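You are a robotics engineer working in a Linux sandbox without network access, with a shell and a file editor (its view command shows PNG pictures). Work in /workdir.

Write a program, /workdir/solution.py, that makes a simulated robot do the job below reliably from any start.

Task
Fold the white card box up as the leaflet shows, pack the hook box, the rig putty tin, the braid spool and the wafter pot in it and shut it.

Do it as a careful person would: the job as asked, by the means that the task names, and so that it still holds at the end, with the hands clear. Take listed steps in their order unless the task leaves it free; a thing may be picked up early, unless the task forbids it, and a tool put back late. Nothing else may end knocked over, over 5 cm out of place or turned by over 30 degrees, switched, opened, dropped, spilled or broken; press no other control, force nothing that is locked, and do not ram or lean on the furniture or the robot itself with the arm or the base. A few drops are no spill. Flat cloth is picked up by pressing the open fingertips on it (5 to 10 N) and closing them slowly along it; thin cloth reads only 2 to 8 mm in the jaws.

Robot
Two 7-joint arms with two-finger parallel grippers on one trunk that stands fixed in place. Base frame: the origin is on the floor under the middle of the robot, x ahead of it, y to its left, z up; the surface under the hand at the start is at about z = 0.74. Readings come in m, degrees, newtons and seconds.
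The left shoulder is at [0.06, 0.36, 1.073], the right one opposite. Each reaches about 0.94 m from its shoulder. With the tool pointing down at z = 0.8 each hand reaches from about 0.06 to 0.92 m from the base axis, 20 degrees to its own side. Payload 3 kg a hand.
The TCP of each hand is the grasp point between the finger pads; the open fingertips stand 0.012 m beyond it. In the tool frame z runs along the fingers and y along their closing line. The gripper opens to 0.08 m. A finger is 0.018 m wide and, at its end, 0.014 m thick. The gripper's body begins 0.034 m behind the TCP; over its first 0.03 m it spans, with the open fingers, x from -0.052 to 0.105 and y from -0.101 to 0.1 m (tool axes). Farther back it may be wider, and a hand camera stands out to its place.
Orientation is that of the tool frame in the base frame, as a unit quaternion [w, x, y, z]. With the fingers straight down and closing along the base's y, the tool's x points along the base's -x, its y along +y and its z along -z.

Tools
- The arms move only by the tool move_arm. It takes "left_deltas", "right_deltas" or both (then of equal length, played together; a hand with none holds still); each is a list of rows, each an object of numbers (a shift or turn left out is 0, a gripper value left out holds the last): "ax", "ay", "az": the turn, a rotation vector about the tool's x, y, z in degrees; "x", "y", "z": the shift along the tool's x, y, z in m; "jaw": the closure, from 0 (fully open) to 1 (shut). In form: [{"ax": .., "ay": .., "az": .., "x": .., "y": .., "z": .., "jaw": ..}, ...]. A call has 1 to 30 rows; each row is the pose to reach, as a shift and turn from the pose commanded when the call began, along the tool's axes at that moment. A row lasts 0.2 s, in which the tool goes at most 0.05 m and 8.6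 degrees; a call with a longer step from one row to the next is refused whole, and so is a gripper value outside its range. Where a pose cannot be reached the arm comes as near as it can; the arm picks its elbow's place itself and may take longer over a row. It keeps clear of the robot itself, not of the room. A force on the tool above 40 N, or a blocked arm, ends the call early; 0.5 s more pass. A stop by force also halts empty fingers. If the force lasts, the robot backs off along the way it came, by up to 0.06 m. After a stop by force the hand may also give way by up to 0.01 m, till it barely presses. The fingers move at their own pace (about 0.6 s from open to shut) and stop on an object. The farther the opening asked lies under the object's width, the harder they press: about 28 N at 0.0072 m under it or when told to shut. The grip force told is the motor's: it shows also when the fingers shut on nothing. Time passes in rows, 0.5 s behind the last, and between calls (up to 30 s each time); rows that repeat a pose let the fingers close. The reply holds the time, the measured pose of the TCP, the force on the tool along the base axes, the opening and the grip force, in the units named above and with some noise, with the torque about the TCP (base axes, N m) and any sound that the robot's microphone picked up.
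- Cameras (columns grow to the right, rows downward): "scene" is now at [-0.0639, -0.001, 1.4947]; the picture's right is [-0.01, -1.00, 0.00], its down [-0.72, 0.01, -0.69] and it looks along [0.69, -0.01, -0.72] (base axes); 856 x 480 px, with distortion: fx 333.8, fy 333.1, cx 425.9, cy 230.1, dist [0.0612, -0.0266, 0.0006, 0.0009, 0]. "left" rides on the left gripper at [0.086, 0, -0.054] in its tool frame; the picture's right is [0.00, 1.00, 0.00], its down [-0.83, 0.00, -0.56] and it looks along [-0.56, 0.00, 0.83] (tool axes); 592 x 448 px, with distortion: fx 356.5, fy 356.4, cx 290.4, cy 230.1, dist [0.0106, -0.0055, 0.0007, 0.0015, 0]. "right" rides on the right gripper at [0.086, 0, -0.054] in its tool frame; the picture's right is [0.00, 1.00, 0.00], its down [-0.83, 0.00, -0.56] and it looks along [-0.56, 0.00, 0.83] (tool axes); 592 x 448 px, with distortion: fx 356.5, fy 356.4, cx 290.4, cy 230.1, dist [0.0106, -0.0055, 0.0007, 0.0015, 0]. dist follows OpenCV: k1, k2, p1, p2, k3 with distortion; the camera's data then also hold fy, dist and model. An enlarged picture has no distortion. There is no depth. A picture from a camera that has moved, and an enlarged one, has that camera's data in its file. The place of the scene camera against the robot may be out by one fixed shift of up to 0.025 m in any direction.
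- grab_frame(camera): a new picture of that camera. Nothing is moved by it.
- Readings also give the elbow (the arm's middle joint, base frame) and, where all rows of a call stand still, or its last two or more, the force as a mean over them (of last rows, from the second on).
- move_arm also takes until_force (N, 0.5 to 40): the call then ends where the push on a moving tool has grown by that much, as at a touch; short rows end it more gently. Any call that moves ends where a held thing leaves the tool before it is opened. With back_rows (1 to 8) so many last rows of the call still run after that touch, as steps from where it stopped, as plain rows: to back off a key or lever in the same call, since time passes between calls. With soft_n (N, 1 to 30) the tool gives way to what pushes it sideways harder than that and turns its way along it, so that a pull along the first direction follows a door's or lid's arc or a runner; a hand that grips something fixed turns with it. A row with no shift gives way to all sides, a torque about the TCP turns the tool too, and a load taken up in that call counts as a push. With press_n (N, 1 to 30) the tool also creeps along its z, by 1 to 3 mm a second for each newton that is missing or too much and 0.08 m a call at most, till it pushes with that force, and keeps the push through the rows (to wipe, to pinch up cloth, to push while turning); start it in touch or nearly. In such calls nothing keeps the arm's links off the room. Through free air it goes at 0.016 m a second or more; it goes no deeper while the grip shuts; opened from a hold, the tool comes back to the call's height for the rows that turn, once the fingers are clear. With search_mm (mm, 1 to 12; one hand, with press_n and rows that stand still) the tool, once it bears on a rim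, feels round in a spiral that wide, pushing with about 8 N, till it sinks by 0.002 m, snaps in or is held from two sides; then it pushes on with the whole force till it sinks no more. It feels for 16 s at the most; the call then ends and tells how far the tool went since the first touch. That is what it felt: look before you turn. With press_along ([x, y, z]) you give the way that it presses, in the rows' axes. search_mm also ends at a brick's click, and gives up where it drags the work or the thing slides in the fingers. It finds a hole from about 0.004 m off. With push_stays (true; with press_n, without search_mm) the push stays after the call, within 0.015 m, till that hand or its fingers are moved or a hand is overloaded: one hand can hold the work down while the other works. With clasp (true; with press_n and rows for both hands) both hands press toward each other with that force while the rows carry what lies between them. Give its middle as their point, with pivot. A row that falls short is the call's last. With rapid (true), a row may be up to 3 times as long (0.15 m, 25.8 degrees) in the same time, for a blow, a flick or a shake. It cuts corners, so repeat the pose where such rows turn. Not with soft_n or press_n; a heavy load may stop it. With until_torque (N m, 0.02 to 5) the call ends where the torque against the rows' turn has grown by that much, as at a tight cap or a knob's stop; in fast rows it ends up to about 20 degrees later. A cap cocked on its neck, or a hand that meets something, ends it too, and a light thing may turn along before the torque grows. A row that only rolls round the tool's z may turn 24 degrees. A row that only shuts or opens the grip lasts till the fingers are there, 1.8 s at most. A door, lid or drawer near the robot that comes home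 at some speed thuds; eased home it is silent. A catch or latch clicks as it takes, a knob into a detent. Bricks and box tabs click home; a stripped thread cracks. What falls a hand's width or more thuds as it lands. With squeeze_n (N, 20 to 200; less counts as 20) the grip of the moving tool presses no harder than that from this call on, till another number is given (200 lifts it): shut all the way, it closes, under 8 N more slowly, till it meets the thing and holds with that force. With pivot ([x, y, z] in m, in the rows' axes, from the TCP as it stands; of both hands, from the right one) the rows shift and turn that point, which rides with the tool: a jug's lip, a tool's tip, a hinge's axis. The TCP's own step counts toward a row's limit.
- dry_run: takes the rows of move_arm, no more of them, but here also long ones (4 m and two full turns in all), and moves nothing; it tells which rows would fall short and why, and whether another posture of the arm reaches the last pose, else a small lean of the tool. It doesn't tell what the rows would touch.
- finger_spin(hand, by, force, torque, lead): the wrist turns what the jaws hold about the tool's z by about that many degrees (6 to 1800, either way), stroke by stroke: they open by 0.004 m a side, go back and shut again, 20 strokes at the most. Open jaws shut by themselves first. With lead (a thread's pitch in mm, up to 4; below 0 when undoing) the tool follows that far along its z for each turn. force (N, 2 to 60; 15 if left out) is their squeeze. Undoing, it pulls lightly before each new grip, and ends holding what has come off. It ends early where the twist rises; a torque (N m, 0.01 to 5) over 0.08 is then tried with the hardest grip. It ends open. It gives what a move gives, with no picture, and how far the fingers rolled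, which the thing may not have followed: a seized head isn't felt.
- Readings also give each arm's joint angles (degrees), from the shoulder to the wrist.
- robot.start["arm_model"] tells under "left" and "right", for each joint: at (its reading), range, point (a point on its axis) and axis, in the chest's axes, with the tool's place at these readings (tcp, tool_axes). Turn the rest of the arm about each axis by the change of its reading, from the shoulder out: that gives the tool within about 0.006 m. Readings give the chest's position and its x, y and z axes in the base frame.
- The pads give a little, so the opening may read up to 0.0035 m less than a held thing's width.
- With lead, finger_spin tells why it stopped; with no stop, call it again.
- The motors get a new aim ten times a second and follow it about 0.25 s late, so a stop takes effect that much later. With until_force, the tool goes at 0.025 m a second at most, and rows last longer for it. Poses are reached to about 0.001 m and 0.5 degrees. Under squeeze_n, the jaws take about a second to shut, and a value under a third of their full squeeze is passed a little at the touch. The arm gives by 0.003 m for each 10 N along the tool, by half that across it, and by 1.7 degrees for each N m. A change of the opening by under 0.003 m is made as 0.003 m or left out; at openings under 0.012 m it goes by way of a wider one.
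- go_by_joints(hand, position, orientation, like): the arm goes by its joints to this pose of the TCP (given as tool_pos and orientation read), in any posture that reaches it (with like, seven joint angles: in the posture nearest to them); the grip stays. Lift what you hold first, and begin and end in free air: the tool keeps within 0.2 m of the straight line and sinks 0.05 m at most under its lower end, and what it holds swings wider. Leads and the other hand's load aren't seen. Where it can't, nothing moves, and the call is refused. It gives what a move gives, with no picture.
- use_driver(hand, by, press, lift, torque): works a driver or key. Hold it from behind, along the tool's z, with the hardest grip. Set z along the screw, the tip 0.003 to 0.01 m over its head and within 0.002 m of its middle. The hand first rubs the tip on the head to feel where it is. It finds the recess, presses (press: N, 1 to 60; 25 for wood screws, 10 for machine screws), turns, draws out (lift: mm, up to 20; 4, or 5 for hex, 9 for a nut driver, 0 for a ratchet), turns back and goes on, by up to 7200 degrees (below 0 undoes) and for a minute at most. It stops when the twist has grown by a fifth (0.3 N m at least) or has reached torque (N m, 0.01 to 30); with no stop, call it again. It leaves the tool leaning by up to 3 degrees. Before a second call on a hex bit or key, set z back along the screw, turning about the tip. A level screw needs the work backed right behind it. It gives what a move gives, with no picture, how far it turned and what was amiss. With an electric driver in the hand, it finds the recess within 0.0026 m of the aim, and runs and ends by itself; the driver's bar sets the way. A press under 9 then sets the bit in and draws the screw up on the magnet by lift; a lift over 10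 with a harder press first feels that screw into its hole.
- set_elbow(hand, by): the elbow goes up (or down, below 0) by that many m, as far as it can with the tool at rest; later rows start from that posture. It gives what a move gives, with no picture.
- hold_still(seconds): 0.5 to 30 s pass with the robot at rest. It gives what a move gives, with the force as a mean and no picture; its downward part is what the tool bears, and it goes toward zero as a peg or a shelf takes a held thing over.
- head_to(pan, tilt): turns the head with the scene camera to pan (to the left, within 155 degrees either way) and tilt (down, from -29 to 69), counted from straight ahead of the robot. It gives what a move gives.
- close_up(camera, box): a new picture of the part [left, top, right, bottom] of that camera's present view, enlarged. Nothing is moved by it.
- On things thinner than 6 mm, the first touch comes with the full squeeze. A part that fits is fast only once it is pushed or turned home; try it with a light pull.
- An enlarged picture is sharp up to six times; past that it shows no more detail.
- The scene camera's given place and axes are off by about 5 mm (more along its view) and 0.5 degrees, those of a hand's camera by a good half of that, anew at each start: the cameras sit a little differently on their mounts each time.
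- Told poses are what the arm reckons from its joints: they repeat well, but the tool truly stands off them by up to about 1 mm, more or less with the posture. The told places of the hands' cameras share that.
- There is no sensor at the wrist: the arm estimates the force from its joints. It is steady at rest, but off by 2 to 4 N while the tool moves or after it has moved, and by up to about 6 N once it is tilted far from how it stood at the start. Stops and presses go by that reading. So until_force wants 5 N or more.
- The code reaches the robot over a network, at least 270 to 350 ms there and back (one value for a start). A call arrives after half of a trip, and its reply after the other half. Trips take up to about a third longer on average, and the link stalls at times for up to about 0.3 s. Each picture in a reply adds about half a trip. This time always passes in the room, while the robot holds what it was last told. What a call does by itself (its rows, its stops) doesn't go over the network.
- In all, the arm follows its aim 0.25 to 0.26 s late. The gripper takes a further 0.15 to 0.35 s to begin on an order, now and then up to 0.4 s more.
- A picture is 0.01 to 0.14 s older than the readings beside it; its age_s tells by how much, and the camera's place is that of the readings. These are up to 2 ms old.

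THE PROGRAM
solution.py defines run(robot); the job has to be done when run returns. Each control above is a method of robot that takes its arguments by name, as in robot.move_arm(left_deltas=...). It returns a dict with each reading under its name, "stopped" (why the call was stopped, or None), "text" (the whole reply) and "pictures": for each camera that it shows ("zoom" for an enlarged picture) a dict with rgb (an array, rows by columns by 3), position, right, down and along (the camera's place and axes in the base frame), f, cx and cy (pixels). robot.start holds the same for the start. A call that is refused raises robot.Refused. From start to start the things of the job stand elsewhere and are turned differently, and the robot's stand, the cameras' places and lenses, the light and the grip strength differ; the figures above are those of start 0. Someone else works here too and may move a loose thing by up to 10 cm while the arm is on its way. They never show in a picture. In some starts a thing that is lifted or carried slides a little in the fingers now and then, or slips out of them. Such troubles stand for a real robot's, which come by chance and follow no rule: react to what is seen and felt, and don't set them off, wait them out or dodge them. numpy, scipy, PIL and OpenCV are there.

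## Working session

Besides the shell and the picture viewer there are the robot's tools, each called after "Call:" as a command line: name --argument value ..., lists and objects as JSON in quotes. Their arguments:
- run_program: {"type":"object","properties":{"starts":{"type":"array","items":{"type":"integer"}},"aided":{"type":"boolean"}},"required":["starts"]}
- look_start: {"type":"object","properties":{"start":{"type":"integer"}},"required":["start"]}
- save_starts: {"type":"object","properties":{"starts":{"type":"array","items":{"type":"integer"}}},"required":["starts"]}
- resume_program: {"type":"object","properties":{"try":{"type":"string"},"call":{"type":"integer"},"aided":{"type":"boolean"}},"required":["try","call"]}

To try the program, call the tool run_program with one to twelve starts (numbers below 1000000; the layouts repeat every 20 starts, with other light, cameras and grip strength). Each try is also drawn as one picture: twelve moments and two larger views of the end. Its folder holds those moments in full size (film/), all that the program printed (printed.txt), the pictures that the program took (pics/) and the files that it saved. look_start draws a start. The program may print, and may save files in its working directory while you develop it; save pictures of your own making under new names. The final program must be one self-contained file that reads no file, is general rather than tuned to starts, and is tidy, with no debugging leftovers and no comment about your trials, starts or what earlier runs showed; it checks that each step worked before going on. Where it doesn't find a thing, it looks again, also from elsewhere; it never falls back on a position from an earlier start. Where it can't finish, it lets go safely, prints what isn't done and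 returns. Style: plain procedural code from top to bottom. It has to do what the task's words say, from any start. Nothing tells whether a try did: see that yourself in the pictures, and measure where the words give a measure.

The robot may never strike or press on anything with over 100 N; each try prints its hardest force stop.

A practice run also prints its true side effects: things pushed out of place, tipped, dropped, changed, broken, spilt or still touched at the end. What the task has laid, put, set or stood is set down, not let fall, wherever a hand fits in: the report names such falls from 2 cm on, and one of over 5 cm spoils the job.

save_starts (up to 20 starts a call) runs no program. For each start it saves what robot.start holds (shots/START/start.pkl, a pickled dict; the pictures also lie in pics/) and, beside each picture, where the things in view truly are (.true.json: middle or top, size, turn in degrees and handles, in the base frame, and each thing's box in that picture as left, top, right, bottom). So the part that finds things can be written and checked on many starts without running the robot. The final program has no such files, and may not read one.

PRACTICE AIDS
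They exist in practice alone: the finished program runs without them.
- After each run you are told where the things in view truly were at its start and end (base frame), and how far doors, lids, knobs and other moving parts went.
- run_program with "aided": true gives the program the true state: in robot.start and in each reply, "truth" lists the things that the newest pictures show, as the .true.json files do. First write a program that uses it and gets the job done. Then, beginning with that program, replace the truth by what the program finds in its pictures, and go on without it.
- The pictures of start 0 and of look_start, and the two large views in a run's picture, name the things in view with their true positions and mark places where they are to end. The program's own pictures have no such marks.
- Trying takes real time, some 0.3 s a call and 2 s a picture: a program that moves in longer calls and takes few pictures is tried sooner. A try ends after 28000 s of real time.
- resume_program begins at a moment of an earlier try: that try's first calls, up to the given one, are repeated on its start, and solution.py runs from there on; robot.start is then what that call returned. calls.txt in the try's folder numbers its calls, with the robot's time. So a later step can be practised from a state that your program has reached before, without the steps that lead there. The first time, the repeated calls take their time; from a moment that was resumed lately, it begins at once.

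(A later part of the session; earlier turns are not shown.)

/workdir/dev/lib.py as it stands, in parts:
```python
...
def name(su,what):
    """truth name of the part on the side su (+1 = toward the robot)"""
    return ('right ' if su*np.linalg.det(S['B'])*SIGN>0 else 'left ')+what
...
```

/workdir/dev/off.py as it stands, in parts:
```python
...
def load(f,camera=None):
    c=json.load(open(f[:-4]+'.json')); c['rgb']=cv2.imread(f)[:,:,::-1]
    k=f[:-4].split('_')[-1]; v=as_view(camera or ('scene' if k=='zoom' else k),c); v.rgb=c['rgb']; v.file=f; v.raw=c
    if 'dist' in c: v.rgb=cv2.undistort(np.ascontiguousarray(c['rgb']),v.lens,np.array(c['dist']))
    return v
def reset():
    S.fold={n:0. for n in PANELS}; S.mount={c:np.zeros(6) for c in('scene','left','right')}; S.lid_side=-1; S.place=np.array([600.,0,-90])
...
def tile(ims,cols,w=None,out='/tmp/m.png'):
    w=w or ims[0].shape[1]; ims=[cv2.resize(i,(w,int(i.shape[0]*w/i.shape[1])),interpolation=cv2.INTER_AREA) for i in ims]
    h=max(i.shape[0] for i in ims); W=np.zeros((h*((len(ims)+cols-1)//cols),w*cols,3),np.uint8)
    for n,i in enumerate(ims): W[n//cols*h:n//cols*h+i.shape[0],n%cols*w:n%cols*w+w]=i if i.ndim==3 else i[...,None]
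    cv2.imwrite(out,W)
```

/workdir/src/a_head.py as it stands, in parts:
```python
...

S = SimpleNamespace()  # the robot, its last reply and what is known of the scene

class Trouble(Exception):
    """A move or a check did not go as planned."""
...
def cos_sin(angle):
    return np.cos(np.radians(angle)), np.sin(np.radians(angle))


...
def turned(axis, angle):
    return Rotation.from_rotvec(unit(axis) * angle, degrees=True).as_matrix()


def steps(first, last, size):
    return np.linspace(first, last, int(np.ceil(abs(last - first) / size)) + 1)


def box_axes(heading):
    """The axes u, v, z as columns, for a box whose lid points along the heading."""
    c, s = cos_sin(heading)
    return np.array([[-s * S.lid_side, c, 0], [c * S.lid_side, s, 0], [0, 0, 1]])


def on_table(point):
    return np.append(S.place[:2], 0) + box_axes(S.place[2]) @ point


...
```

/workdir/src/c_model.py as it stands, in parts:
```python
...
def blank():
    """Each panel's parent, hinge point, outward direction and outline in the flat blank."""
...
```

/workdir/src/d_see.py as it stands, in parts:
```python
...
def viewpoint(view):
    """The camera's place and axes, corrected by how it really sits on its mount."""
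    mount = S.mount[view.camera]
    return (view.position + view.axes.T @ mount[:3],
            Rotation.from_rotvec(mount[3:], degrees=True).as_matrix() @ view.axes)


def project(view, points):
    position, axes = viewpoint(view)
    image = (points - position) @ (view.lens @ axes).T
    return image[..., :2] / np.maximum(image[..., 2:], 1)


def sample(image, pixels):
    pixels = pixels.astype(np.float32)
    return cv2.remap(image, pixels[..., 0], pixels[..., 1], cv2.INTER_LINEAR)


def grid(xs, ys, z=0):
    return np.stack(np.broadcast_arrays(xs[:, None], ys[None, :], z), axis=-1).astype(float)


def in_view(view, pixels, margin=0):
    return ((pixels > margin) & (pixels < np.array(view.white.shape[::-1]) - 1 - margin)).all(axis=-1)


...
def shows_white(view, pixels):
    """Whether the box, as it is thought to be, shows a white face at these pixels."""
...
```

View /tmp/m.png

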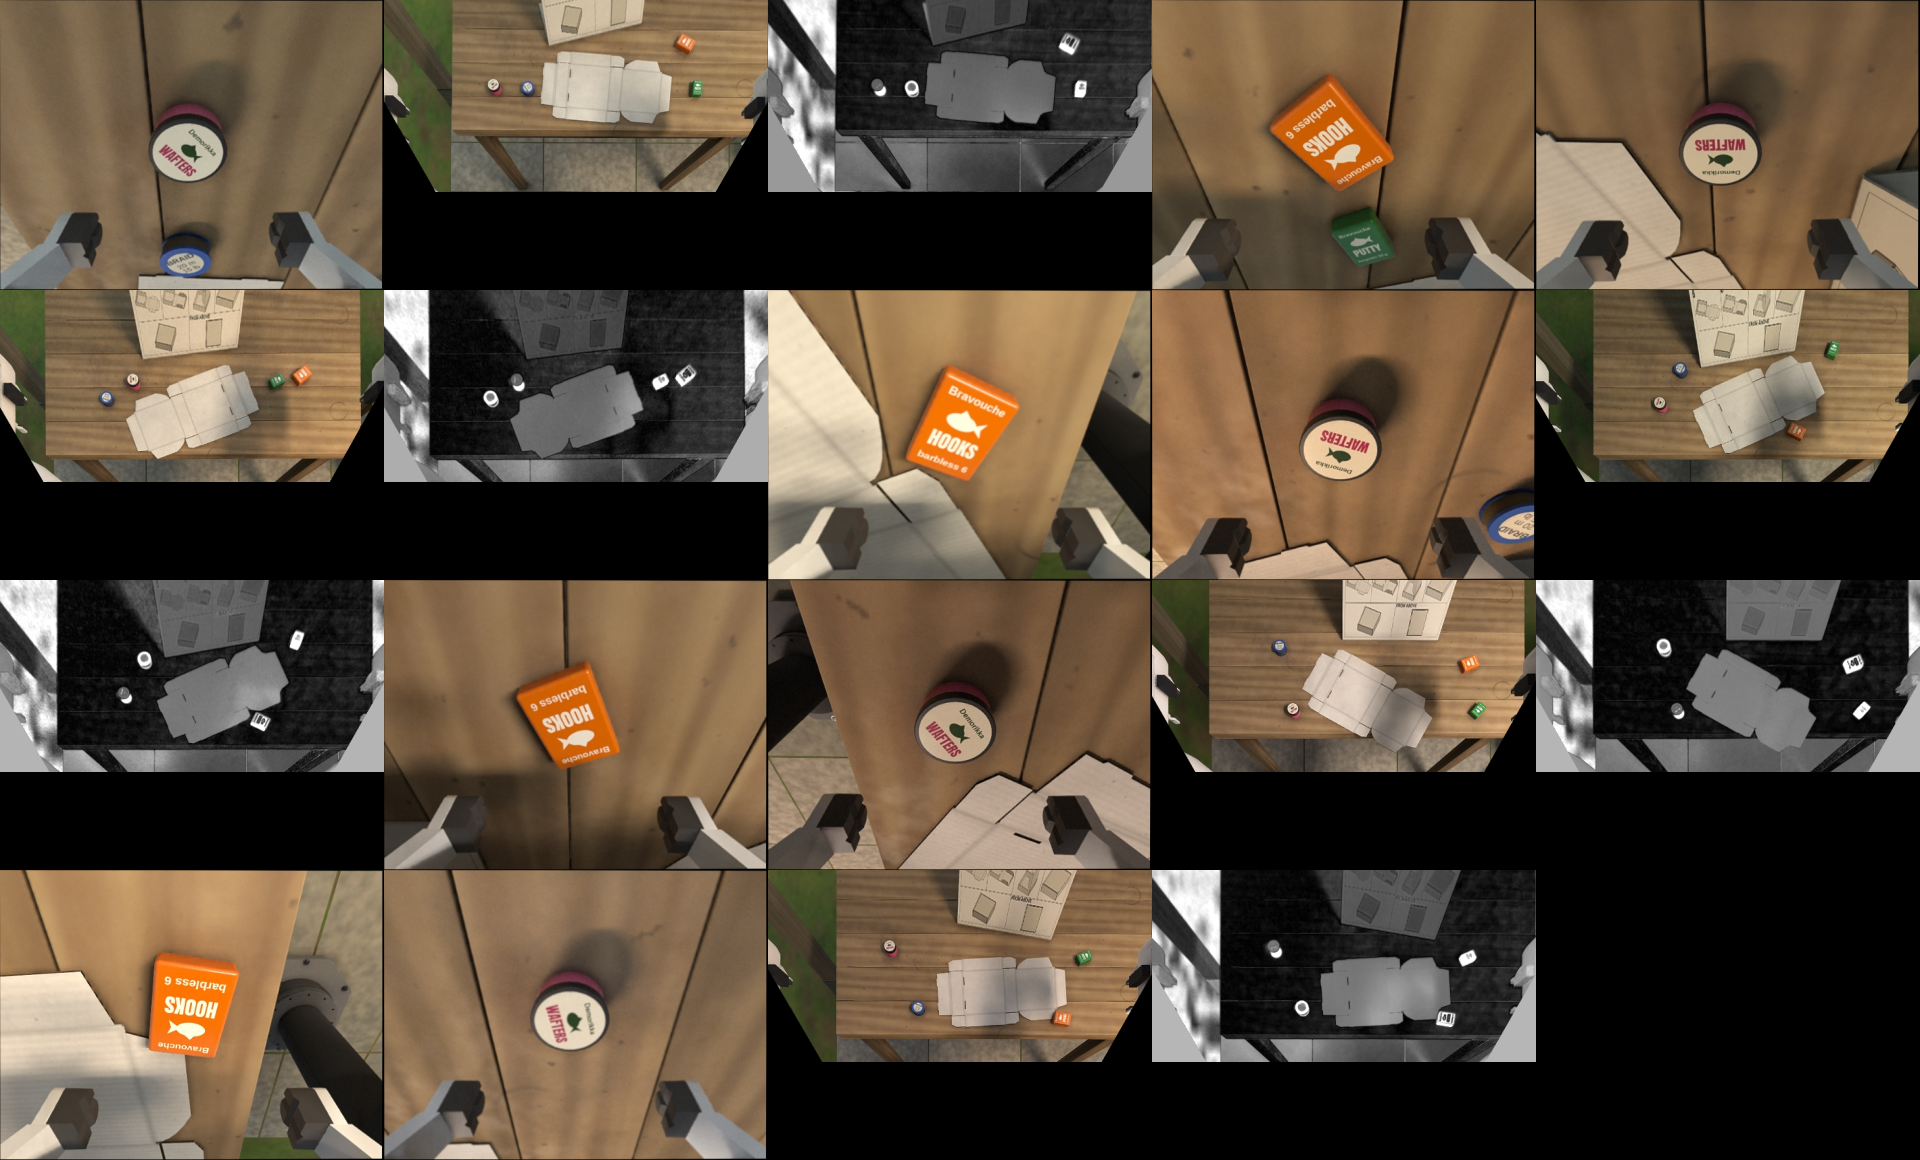

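```bash
cd /workdir/src && cat > e_items.py <<'EOF'
# ---------------------------------------------------------------- seeing the bench and the items

def learn_wood(view):
    """Notes the table's colour in this camera, from around the flat blank."""
    around = grid(steps(-40, 190, 6), steps(-300, 460, 6)) * [-1, 1, 1]
    pixels = project(view, around @ box_axes(S.place[2]).T + on_table((0, 0, 0)))
    bare = in_view(view, pixels) & (shows_white(view, pixels) == 0)
    S.wood[view.camera] = np.median(sample(view.hue, pixels)[bare], axis=0)


def map_bench(view):
    """Finds the table's near and side edges, and the ground that the leaflet covers."""
    xs, ys = steps(280, 1150, 3), steps(-840, 840, 3)
    pixels = project(view, grid(xs, ys))
    hue = cv2.GaussianBlur(sample(view.hue, pixels), (0, 0), 1) - S.wood['scene']
    card = cv2.dilate(shows_white(view, pixels), np.ones((7, 7))) > 0
    wood = (np.linalg.norm(hue, axis=2) < 0.12) & in_view(view, pixels)
    share = wood[:, abs(ys) < 450].sum(axis=1) / (~card[:, abs(ys) < 450]).sum(axis=1)
    rim = xs[np.argmax(cv2.blur(share, (1, 7)).ravel() > 0.6)]
    S.edge = rim + 36 * (rim - view.position[0]) / view.position[2]  # the top's near face is wood, too
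    across = cv2.blur((wood | card)[(xs > S.edge) & (xs < S.edge + 450)].mean(axis=0), (1, 15)).ravel()
    S.ends = ys[across > 0.6][[0, -1]]

    light = sample(view.light, pixels)
    pale = (hue[..., 1] - hue[..., 0] > 0.15) & (light > np.median(light[wood]) - 0.2) & ~card
    pale &= (xs[:, None] > S.edge + 250) & (ys > S.ends[0] + 30) & (ys < S.ends[1] - 30)
    pale = cv2.morphologyEx(pale.astype(np.uint8), cv2.MORPH_OPEN, np.ones((4, 4)))
    pale = cv2.morphologyEx(pale, cv2.MORPH_CLOSE, np.ones((5, 5)))
    outlines = cv2.findContours(pale, cv2.RETR_EXTERNAL, cv2.CHAIN_APPROX_SIMPLE)[0]
    if not outlines:
        raise Trouble('the leaflet is not in view')
    columns, rows = cv2.convexHull(max(outlines, key=cv2.contourArea))[:, 0].T
    S.leaflet = np.c_[xs[rows], ys[columns]]


def item_colour(view, item, cells):
    """1 where these cells of the table show the item's colour."""
    pixels = project(view, cells)
    hue = sample(view.hue, pixels) - S.wood[view.camera]
    strength = np.linalg.norm(hue, axis=2)
    on_top = (cells[..., 0] > S.edge - 20) & (cells[..., 1] > S.ends[0] + 10) & (cells[..., 1] < S.ends[1] - 10)
    return ((strength > item.vivid) & (hue @ cos_sin(item.hue) > 0.8 * strength)
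            & in_view(view, pixels) & on_top).astype(np.float32)


def find_item(view, item, floor=0):
    """Looks for an item that stands on this height; updates its place and says whether it was seen."""
    top = floor + item.height
    cells = grid(steps(S.edge - 20, 1000, 2), steps(*S.ends, 2), top)
    amount = cv2.boxFilter(item_colour(view, item, cells), -1, (31, 31), normalize=False,
                           borderType=cv2.BORDER_CONSTANT) * 4
    if amount.max() < item.least_area:
        return False
    x, y, _ = cells.reshape(-1, 3)[cv2.GaussianBlur(amount, (0, 0), 3).argmax()]
    around, near = steps(-100, 100, 1), grid(steps(-50, 50, 1), steps(-50, 50, 1))[..., :2]
    cells = grid(x + around, y + around, top)
    if item.label:
        # round items are found by the rim of their white label
        image = sample(view.light, project(view, cells))
        radius = np.linalg.norm(near, axis=2) - item.label
        shapes = [(0, (radius < 0) & (radius > -2.5), (radius > 0) & (radius < 2.5))]
    else:
        image = cv2.morphologyEx(item_colour(view, item, cells), cv2.MORPH_CLOSE, np.ones((5, 5)))
        eye = viewpoint(view)[0]
        foot = (eye[:2] - (x, y)) * item.height / (eye[2] - floor)
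        shapes = []
        for yaw in range(0, 180, 2):
            corners = np.array([(a * item.length, b * item.width) for a in (-.5, .5) for b in (-.5, .5)])
            corners = corners @ turned(Z, yaw)[:2, :2].T
            hull = cv2.convexHull(((np.r_[corners, corners + foot][:, ::-1] + 50) * 16).astype(np.int32))
            body = cv2.fillConvexPoly(np.zeros((101, 101), np.uint8), hull, 1, cv2.LINE_8, 4)
            shapes.append((yaw, body > cv2.erode(body, np.ones((11, 11))), cv2.dilate(body, np.ones((9, 9))) > body))
    best = (0.3, None)
    for yaw, inside, outside in shapes:
        pattern = (inside / inside.sum() - outside / outside.sum()).astype(np.float32)
        score = cv2.matchTemplate(image, pattern, cv2.TM_CCORR)
        if score.max() > best[0]:
            best = (score.max(), near.reshape(-1, 2)[score.argmax()] + (x, y), yaw)
    if best[1] is None:
        return False
    item.score, item.place, item.yaw = best[0], np.append(best[1], floor), best[2]
    return True


EOF
python3 - <<'EOF'
s=open('/workdir/src/a_head.py').read()
s=s.replace("""S = SimpleNamespace()  #""","""# An item's colour is given as seen from the table's: a direction in the plane of
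# (log red/green, log blue/green), and how far along it lies at least.
ITEMS = [
    SimpleNamespace(name='hook box', width=50, length=70, height=18, label=0, hue=-50, vivid=0.2,
                    least_area=700, slot=(37, 39)),
    SimpleNamespace(name='rig putty tin', width=40, length=60, height=18, label=0, hue=190, vivid=0.33,
                    least_area=500, slot=(36, -39)),
    SimpleNamespace(name='braid spool', width=54, length=54, height=18, label=19, hue=120, vivid=0.5,
                    least_area=300, slot=(-35, -38)),
    SimpleNamespace(name='wafter pot', width=52, length=52, height=26, label=23, hue=40, vivid=0.3,
                    least_area=80, slot=(-36, 38)),
]

S = SimpleNamespace()  #""")
open('/workdir/src/a_head.py','w').write(s)
EOF
cat > /workdir/dev/t5.py <<'EOF'
exec(open('/workdir/dev/off.py').read())
ims=[]
for d in sorted(glob.glob('/workdir/runs/063_*')):
    fs=sorted(glob.glob(d+'/pics/*.png'))[3:]; vs=[load(f) for f in fs]; reset(); T=pickle.load(open(d+'/truth.pkl','rb'))
    S.place,S.mount,S.lid_side=pickle.load(open(d+'/cal.pkl','rb')); S.wood={}; o=[]
    for v in vs[:7]: learn_wood(v); o.append(S.wood[v.camera])
    learn_wood(vs[1]); map_bench(vs[1]); print(d[-2:],'edge %.0f'%S.edge,S.ends,*o)
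    for v in [vs[1]]+vs[3:]:
        out=[]
        for it in ITEMS:
            t=time.time()
            if find_item(v,it):
                e=it.place[:2]-np.array(T[it.name]['centre'][:2])*1000
                out.append('%s %s %s %.2f'%(it.name[0],e.round(1),'' if it.label else (it.yaw-T[it.name]['yaw'])%180-90,it.score))
        if out: print('   ',v.camera[0],*out)
    v=vs[1]; im=sample(v.rgb,project(v,grid(steps(1150,250,2),steps(850,-850,2))))[:,:,::-1].copy()
    f=lambda p:(int((850-p[1])/2),int((1150-p[0])/2))
    cv2.polylines(im,[np.array([f(p) for p in S.leaflet])],True,(0,0,255)); cv2.rectangle(im,f((S.edge,S.ends[0])),f((1100,S.ends[1])),(255,0,0)); ims.append(im)
tile(ims,3,640)
EOF
cd /workdir; python3 dev/t5.py
```

```text
27 edge 516 [-789.  543.] [ 0.2  -0.31] [ 0.2  -0.31] [ 0.2  -0.31] [ 0.16 -0.25] [ 0.19 -0.27] [ 0.14 -0.23] [ 0.21 -0.29]
    s h [-0.9  0. ] -1.0 0.79 r [-2.7  1. ] -6.0 0.58 b [3.2 1. ]  0.31 w [2.3 1. ]  0.46
    r r [-171.6  636. ] -60.0 0.42
    l b [-48.8  36. ]  0.89
    r h [ 1.1 -5. ] -3.0 0.36 r [-0.8 -4. ] 0.0 0.40
    l b [-17.8 -35. ]  0.69 w [1.2 2. ]  0.97
32 edge 372 [-735.  642.] [ 0.22 -0.32] [ 0.22 -0.32] [ 0.22 -0.32] [ 0.24 -0.35] [ 0.21 -0.33] [ 0.23 -0.34] [ 0.22 -0.35]
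    s h [ 2.9 -0.2] 0.0 0.83 r [0.9 2.7] 8.0 0.59 b [-0.9  0.2]  0.33 w [-2.  -0.7]  0.48
    l w [-67.   29.3]  1.01
    r r [-309.2  456.4] -26.0 0.34 w [ 41.9 -32.7]  0.56
    l w [-0.   1.3]  0.60
    r r [ 2.9 -3.3] 0.0 0.55
    r h [-2.2  1.8] 6.0 0.57 r [ 1.9 -2.3] -6.0 0.58
    l w [-1.1 -2.7]  0.92
33 edge 372 [-762.  591.] [ 0.2  -0.35] [ 0.2  -0.35] [ 0.2  -0.35] [ 0.3  -0.39] [ 0.21 -0.34] [ 0.29 -0.38] [ 0.22 -0.37]
    s h [ 0.5 -2.3] -2.0 0.76 r [-1.5 -0.2] -1.0 0.77 b [-1.2 -0.7]  0.35 w [-1.8 -1.8]  0.60
    l h [-6.6 11.6] -90.0 0.42
    r h [-0.5 -1.3] 2.0 0.73 b [-43.2 -59.7]  0.57
    l b [-0.2 -0.7]  0.39 w [-0.8 -1.8]  0.70
    r r [ 4.5 -2.2] -3.0 0.66
    r h [-0.5 -0.3] 2.0 0.57
    l b [-10.2   1.3]  0.74 w [-1.8 -0.8]  0.85
49 edge 419 [-774.  594.] [ 0.23 -0.3 ] [ 0.23 -0.3 ] [ 0.23 -0.3 ] [ 0.26 -0.32] [ 0.22 -0.3 ] [ 0.27 -0.33] [ 0.22 -0.31]
    s h [ 1.5 -2. ] -2.0 0.88 r [ 3.8 -4. ] -3.0 0.74 b [-1.7  0. ]  0.34 w [-2.2 -1. ]  0.66
    l w [61.7  3. ]  0.92
    r w [-51.2 -24. ]  0.51
    l b [ -7.6 -27. ]  0.63
    r h [1.5 1. ] 2.0 0.86 r [ 0.8 -1. ] -5.0 0.61
    r h [-0.5  1. ] -2.0 0.61
    l w [-2.2  0. ]  0.87
50 edge 372 [-759.  543.] [ 0.25 -0.32] [ 0.25 -0.32] [ 0.25 -0.32] [ 0.21 -0.27] [ 0.22 -0.31] [ 0.17 -0.23] [ 0.23 -0.35]
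    s h [-1.4  0. ] -3.0 0.73 r [-1.1  0. ] 6.0 0.63 b [1.5 0. ]  0.44 w [-0.2 -1. ]  0.56
    r h [-1.4  1. ] -1.0 0.46 r [-321.2  533. ] 2.0 0.38
    l b [-26.5  -2. ]  1.05 w [-58.2 -10. ]  0.54
    r r [ 0.9 -2. ] 6.0 0.63
    r h [-0.4  6. ] 1.0 0.61
    l w [0.7 0. ]  0.86
```

View /tmp/m.png

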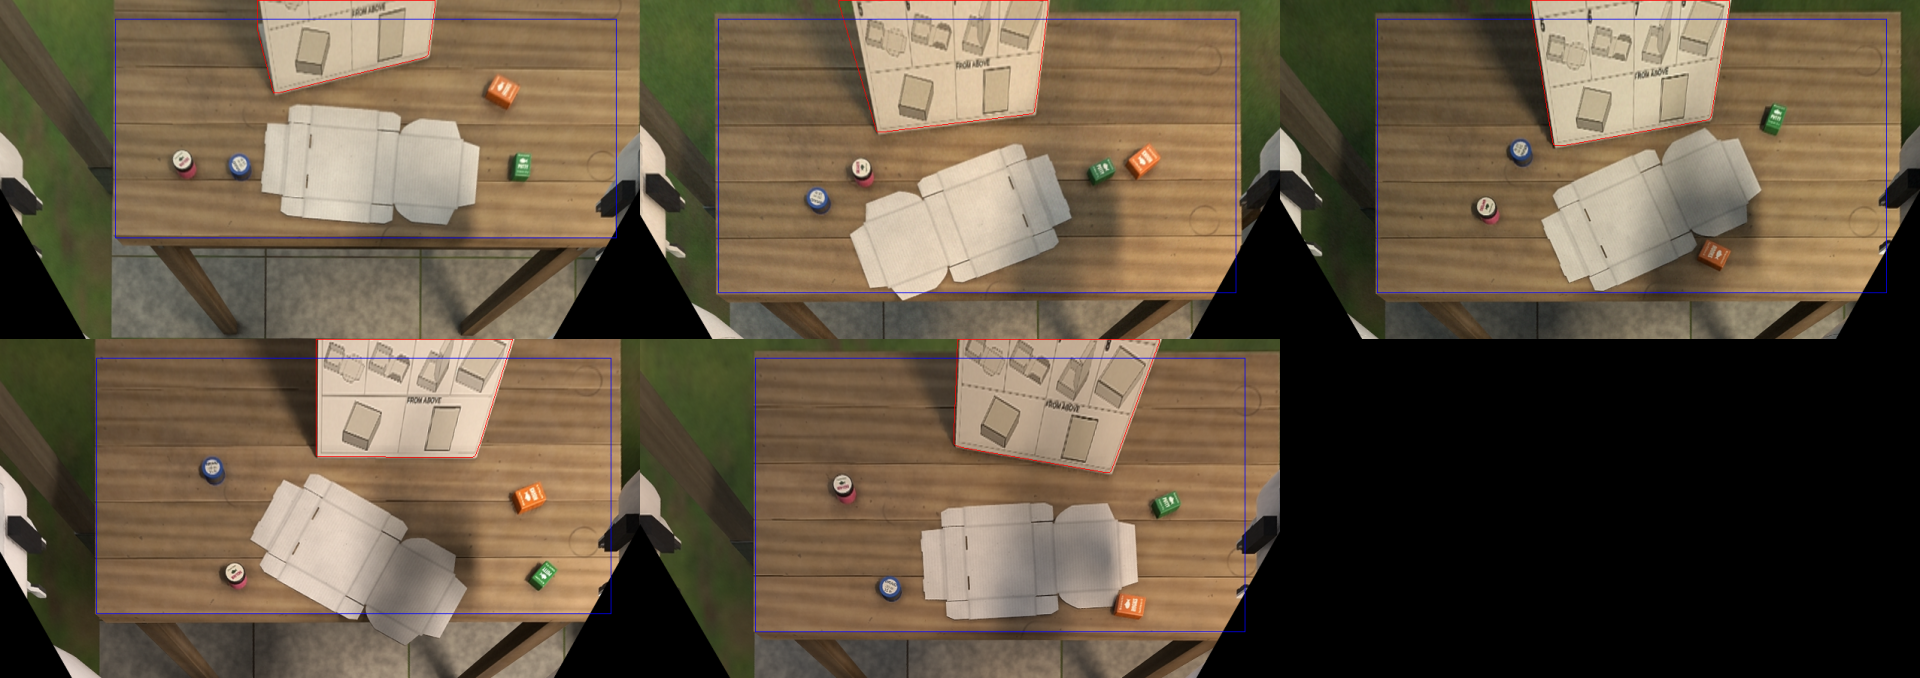

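```bash
cat > /workdir/dev/t6.py <<'EOF'
exec(open('/workdir/dev/off.py').read())
ims=[]
for d in sorted(glob.glob('/workdir/runs/063_*'))[1:]:
    fs=sorted(glob.glob(d+'/pics/*.png'))[3:]; vs=[load(f) for f in fs]; reset(); T=pickle.load(open(d+'/truth.pkl','rb'))
    S.place,S.mount,S.lid_side=pickle.load(open(d+'/cal.pkl','rb')); S.wood={}
    for v in vs[:7]: learn_wood(v)
    map_bench(vs[1])
    for v,it in [(vs[7],ITEMS[0]),(vs[8],ITEMS[3]),(vs[1],ITEMS[1]),(vs[1],ITEMS[2])]:
        c=np.array(T[it.name]['centre'][:2])*1000; cells=grid(c[0]+steps(60,-60,.5),c[1]+steps(60,-60,.5),it.height)
        im=sample(v.rgb,project(v,cells))[:,:,::-1].copy(); m=cv2.cvtColor((item_colour(v,it,cells)*255).astype(np.uint8),cv2.COLOR_GRAY2BGR)
        for i in(im,m):
            if it.label:
                cv2.circle(i,(120,120),int(it.label*2),(0,255,0),1); cv2.circle(i,(120,120),int(it.width),(0,255,0),1)
            else:
                k=np.array([(-1,-1),(-1,1),(1,1),(1,-1)])*[it.width,it.length]@turned(Z,T[it.name]['yaw'])[:2,:2].T
                cv2.polylines(i,[(120-k[:,::-1]).astype(np.int32)],True,(0,255,0))
        ims+=[im,m]
tile(ims,8)
EOF
cd /workdir; python3 dev/t6.py
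```

```text
(no output)
```

View /tmp/m.png

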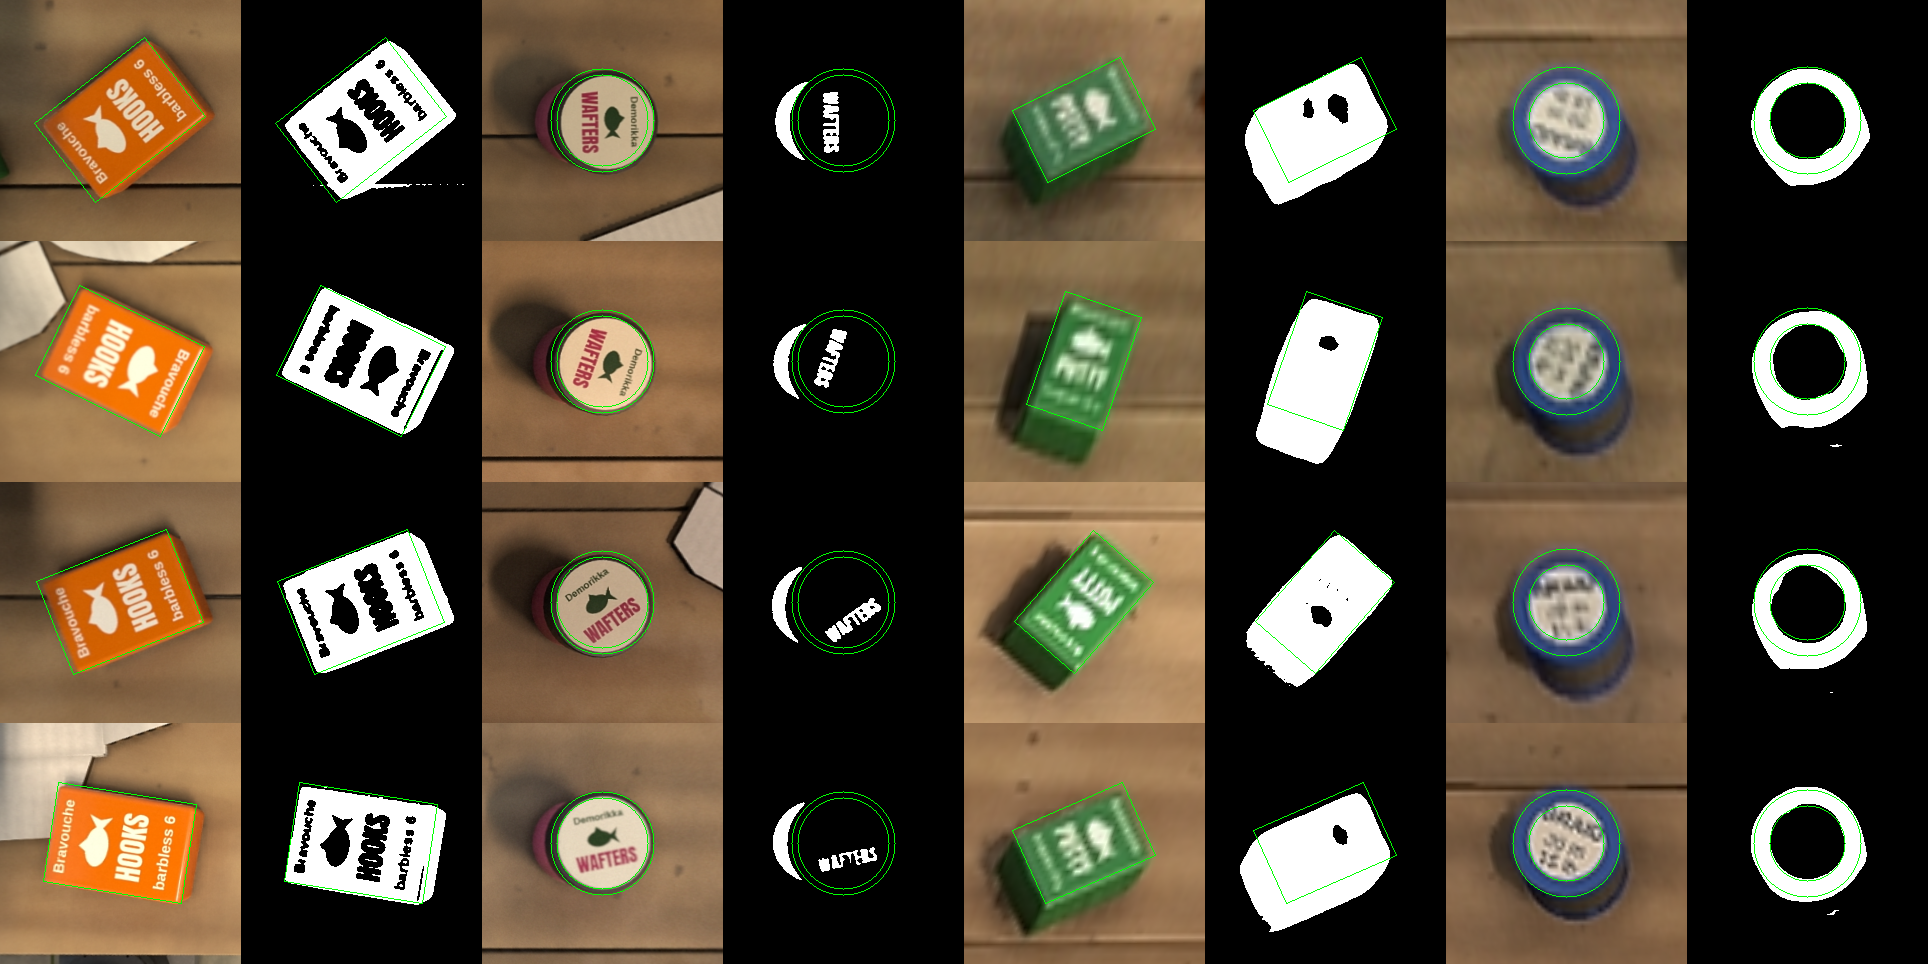

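```bash
cd /workdir/src && python3 - <<'EOF'
s=open('e_items.py').read()
a=s.index("    if item.label:\n"); b=s.index("    if best[1] is None:")
s=s[:a]+'''    if item.label:
        # a round item is found by the rim of its white label
        pixels = project(view, cells)
        image = sample(view.light, pixels)
        image = np.clip((image - cv2.GaussianBlur(image, (0, 0), 2.5)) / 0.15, -0.6, 0.6) * in_view(view, pixels, 8)
        shapes = {0: np.linalg.norm(near, axis=2) < item.label}
    else:
        image = cv2.morphologyEx(item_colour(view, item, cells), cv2.MORPH_CLOSE, np.ones((5, 5)))
        eye = viewpoint(view)[0]
        foot = (eye[:2] - (x, y)) * item.height / (eye[2] - floor)
        shapes = {yaw: brick_outline(item, yaw, foot) for yaw in range(0, 180, 2)}
    best = (0.5, None)
    for yaw, shape in shapes.items():
        pattern = shape.astype(np.float32)
        pattern = cv2.GaussianBlur(pattern, (0, 0), 1) - cv2.GaussianBlur(pattern, (0, 0), 2 if item.label else 4)
        score = cv2.matchTemplate(image, pattern * 2 / abs(pattern).sum(), cv2.TM_CCORR)
        if score.max() > best[0]:
            best = (score.max(), near.reshape(-1, 2)[score.argmax()] + (x, y), yaw)
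'''+s[b:]
s=s.replace('''def find_item(view''','''def brick_outline(item, yaw, foot):
    """What a brick-shaped item with rounded edges covers in a top view, if its foot shows so far aside."""
    corners = np.array([(a * (item.length - 3), b * (item.width - 3)) for a in (-0.5, 0.5) for b in (-0.5, 0.5)])
    corners = corners @ turned(Z, yaw)[:2, :2].T
    points = np.r_[corners + 0.03 * foot, corners + 0.9 * foot][:, ::-1] + 50
    return cv2.fillConvexPoly(np.zeros((101, 101), np.uint8), cv2.convexHull((points * 16).astype(np.int32)), 1, 8, 4)


def find_item(view''')
open('e_items.py','w').write(s)
EOF
cd /workdir; python3 dev/t5.py | cut -c1-150
```

```text
27 edge 516 [-789.  543.] [ 0.2  -0.31] [ 0.2  -0.31] [ 0.2  -0.31] [ 0.16 -0.25] [ 0.19 -0.27] [ 0.14 -0.23] [ 0.21 -0.29]
    s h [-2.9  1. ] -3.0 0.65 r [-0.7  1. ] 0.0 0.89 b [4.2 1. ]  0.63 w [2.3 1. ]  0.71
    l b [2.2 1. ]  0.91
    l b [1.2 2. ]  0.89 w [1.2 2. ]  1.04
32 edge 372 [-735.  642.] [ 0.22 -0.32] [ 0.22 -0.32] [ 0.22 -0.32] [ 0.24 -0.35] [ 0.21 -0.33] [ 0.23 -0.34] [ 0.22 -0.35]
    s h [2.9 0.8] -2.0 0.69 r [1.9 0.7] 0.0 0.87 b [0.1 0.2]  0.67 w [-2.  -0.7]  0.71
    l w [-0.   1.3]  0.90
    r r [ 2.9 -0.3] 0.0 0.72
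    r h [-0.2  0.8] 0.0 0.82 r [ 0.9 -0.3] 0.0 0.87
    l w [-1.1 -2.7]  1.00
33 edge 372 [-762.  591.] [ 0.2  -0.35] [ 0.2  -0.35] [ 0.2  -0.35] [ 0.3  -0.39] [ 0.21 -0.34] [ 0.29 -0.38] [ 0.22 -0.37]
    s h [ 0.5 -2.3] 0.0 0.81 r [ 0.5 -1.2] 1.0 0.88 b [-0.2 -0.7]  0.68 w [-1.8 -1.8]  0.87
    r h [-0.5 -1.3] 0.0 0.92
    l b [-0.2 -0.7]  0.78 w [-0.8 -1.8]  0.93
    r r [ 1.5 -0.2] 1.0 0.84
    r h [-0.5  1.7] 0.0 0.86
    l b [-1.2 -1.7]  0.54 w [-1.8 -1.8]  0.94
49 edge 419 [-774.  594.] [ 0.23 -0.3 ] [ 0.23 -0.3 ] [ 0.23 -0.3 ] [ 0.26 -0.32] [ 0.22 -0.3 ] [ 0.27 -0.33] [ 0.22 -0.31]
    s h [-0.5 -1. ] -2.0 0.65 r [ 1.8 -3. ] 1.0 0.86 b [-1.7  0. ]  0.67 w [-1.2  0. ]  0.92
    r h [ 2.5 -1. ] 0.0 0.86 r [ 1.8 -2. ] -1.0 0.88
    r h [0.5 1. ] 0.0 0.91
    l w [-2.2  0. ]  0.97
50 edge 372 [-759.  543.] [ 0.25 -0.32] [ 0.25 -0.32] [ 0.25 -0.32] [ 0.21 -0.27] [ 0.22 -0.31] [ 0.17 -0.23] [ 0.23 -0.35]
    s h [-2.4  0. ] -1.0 0.84 r [-1.1 -1. ] 0.0 0.90 b [1.5 0. ]  0.86 w [-0.2 -1. ]  0.83
    r h [-2.4  2. ] -1.0 0.56
    l b [ 0.5 -2. ]  0.94 w [-3.2 -5. ]  0.81
    r r [-0.1  0. ] 0.0 0.94
    r h [-1.4  2. ] -1.0 0.89
    l w [0.7 0. ]  1.03
```

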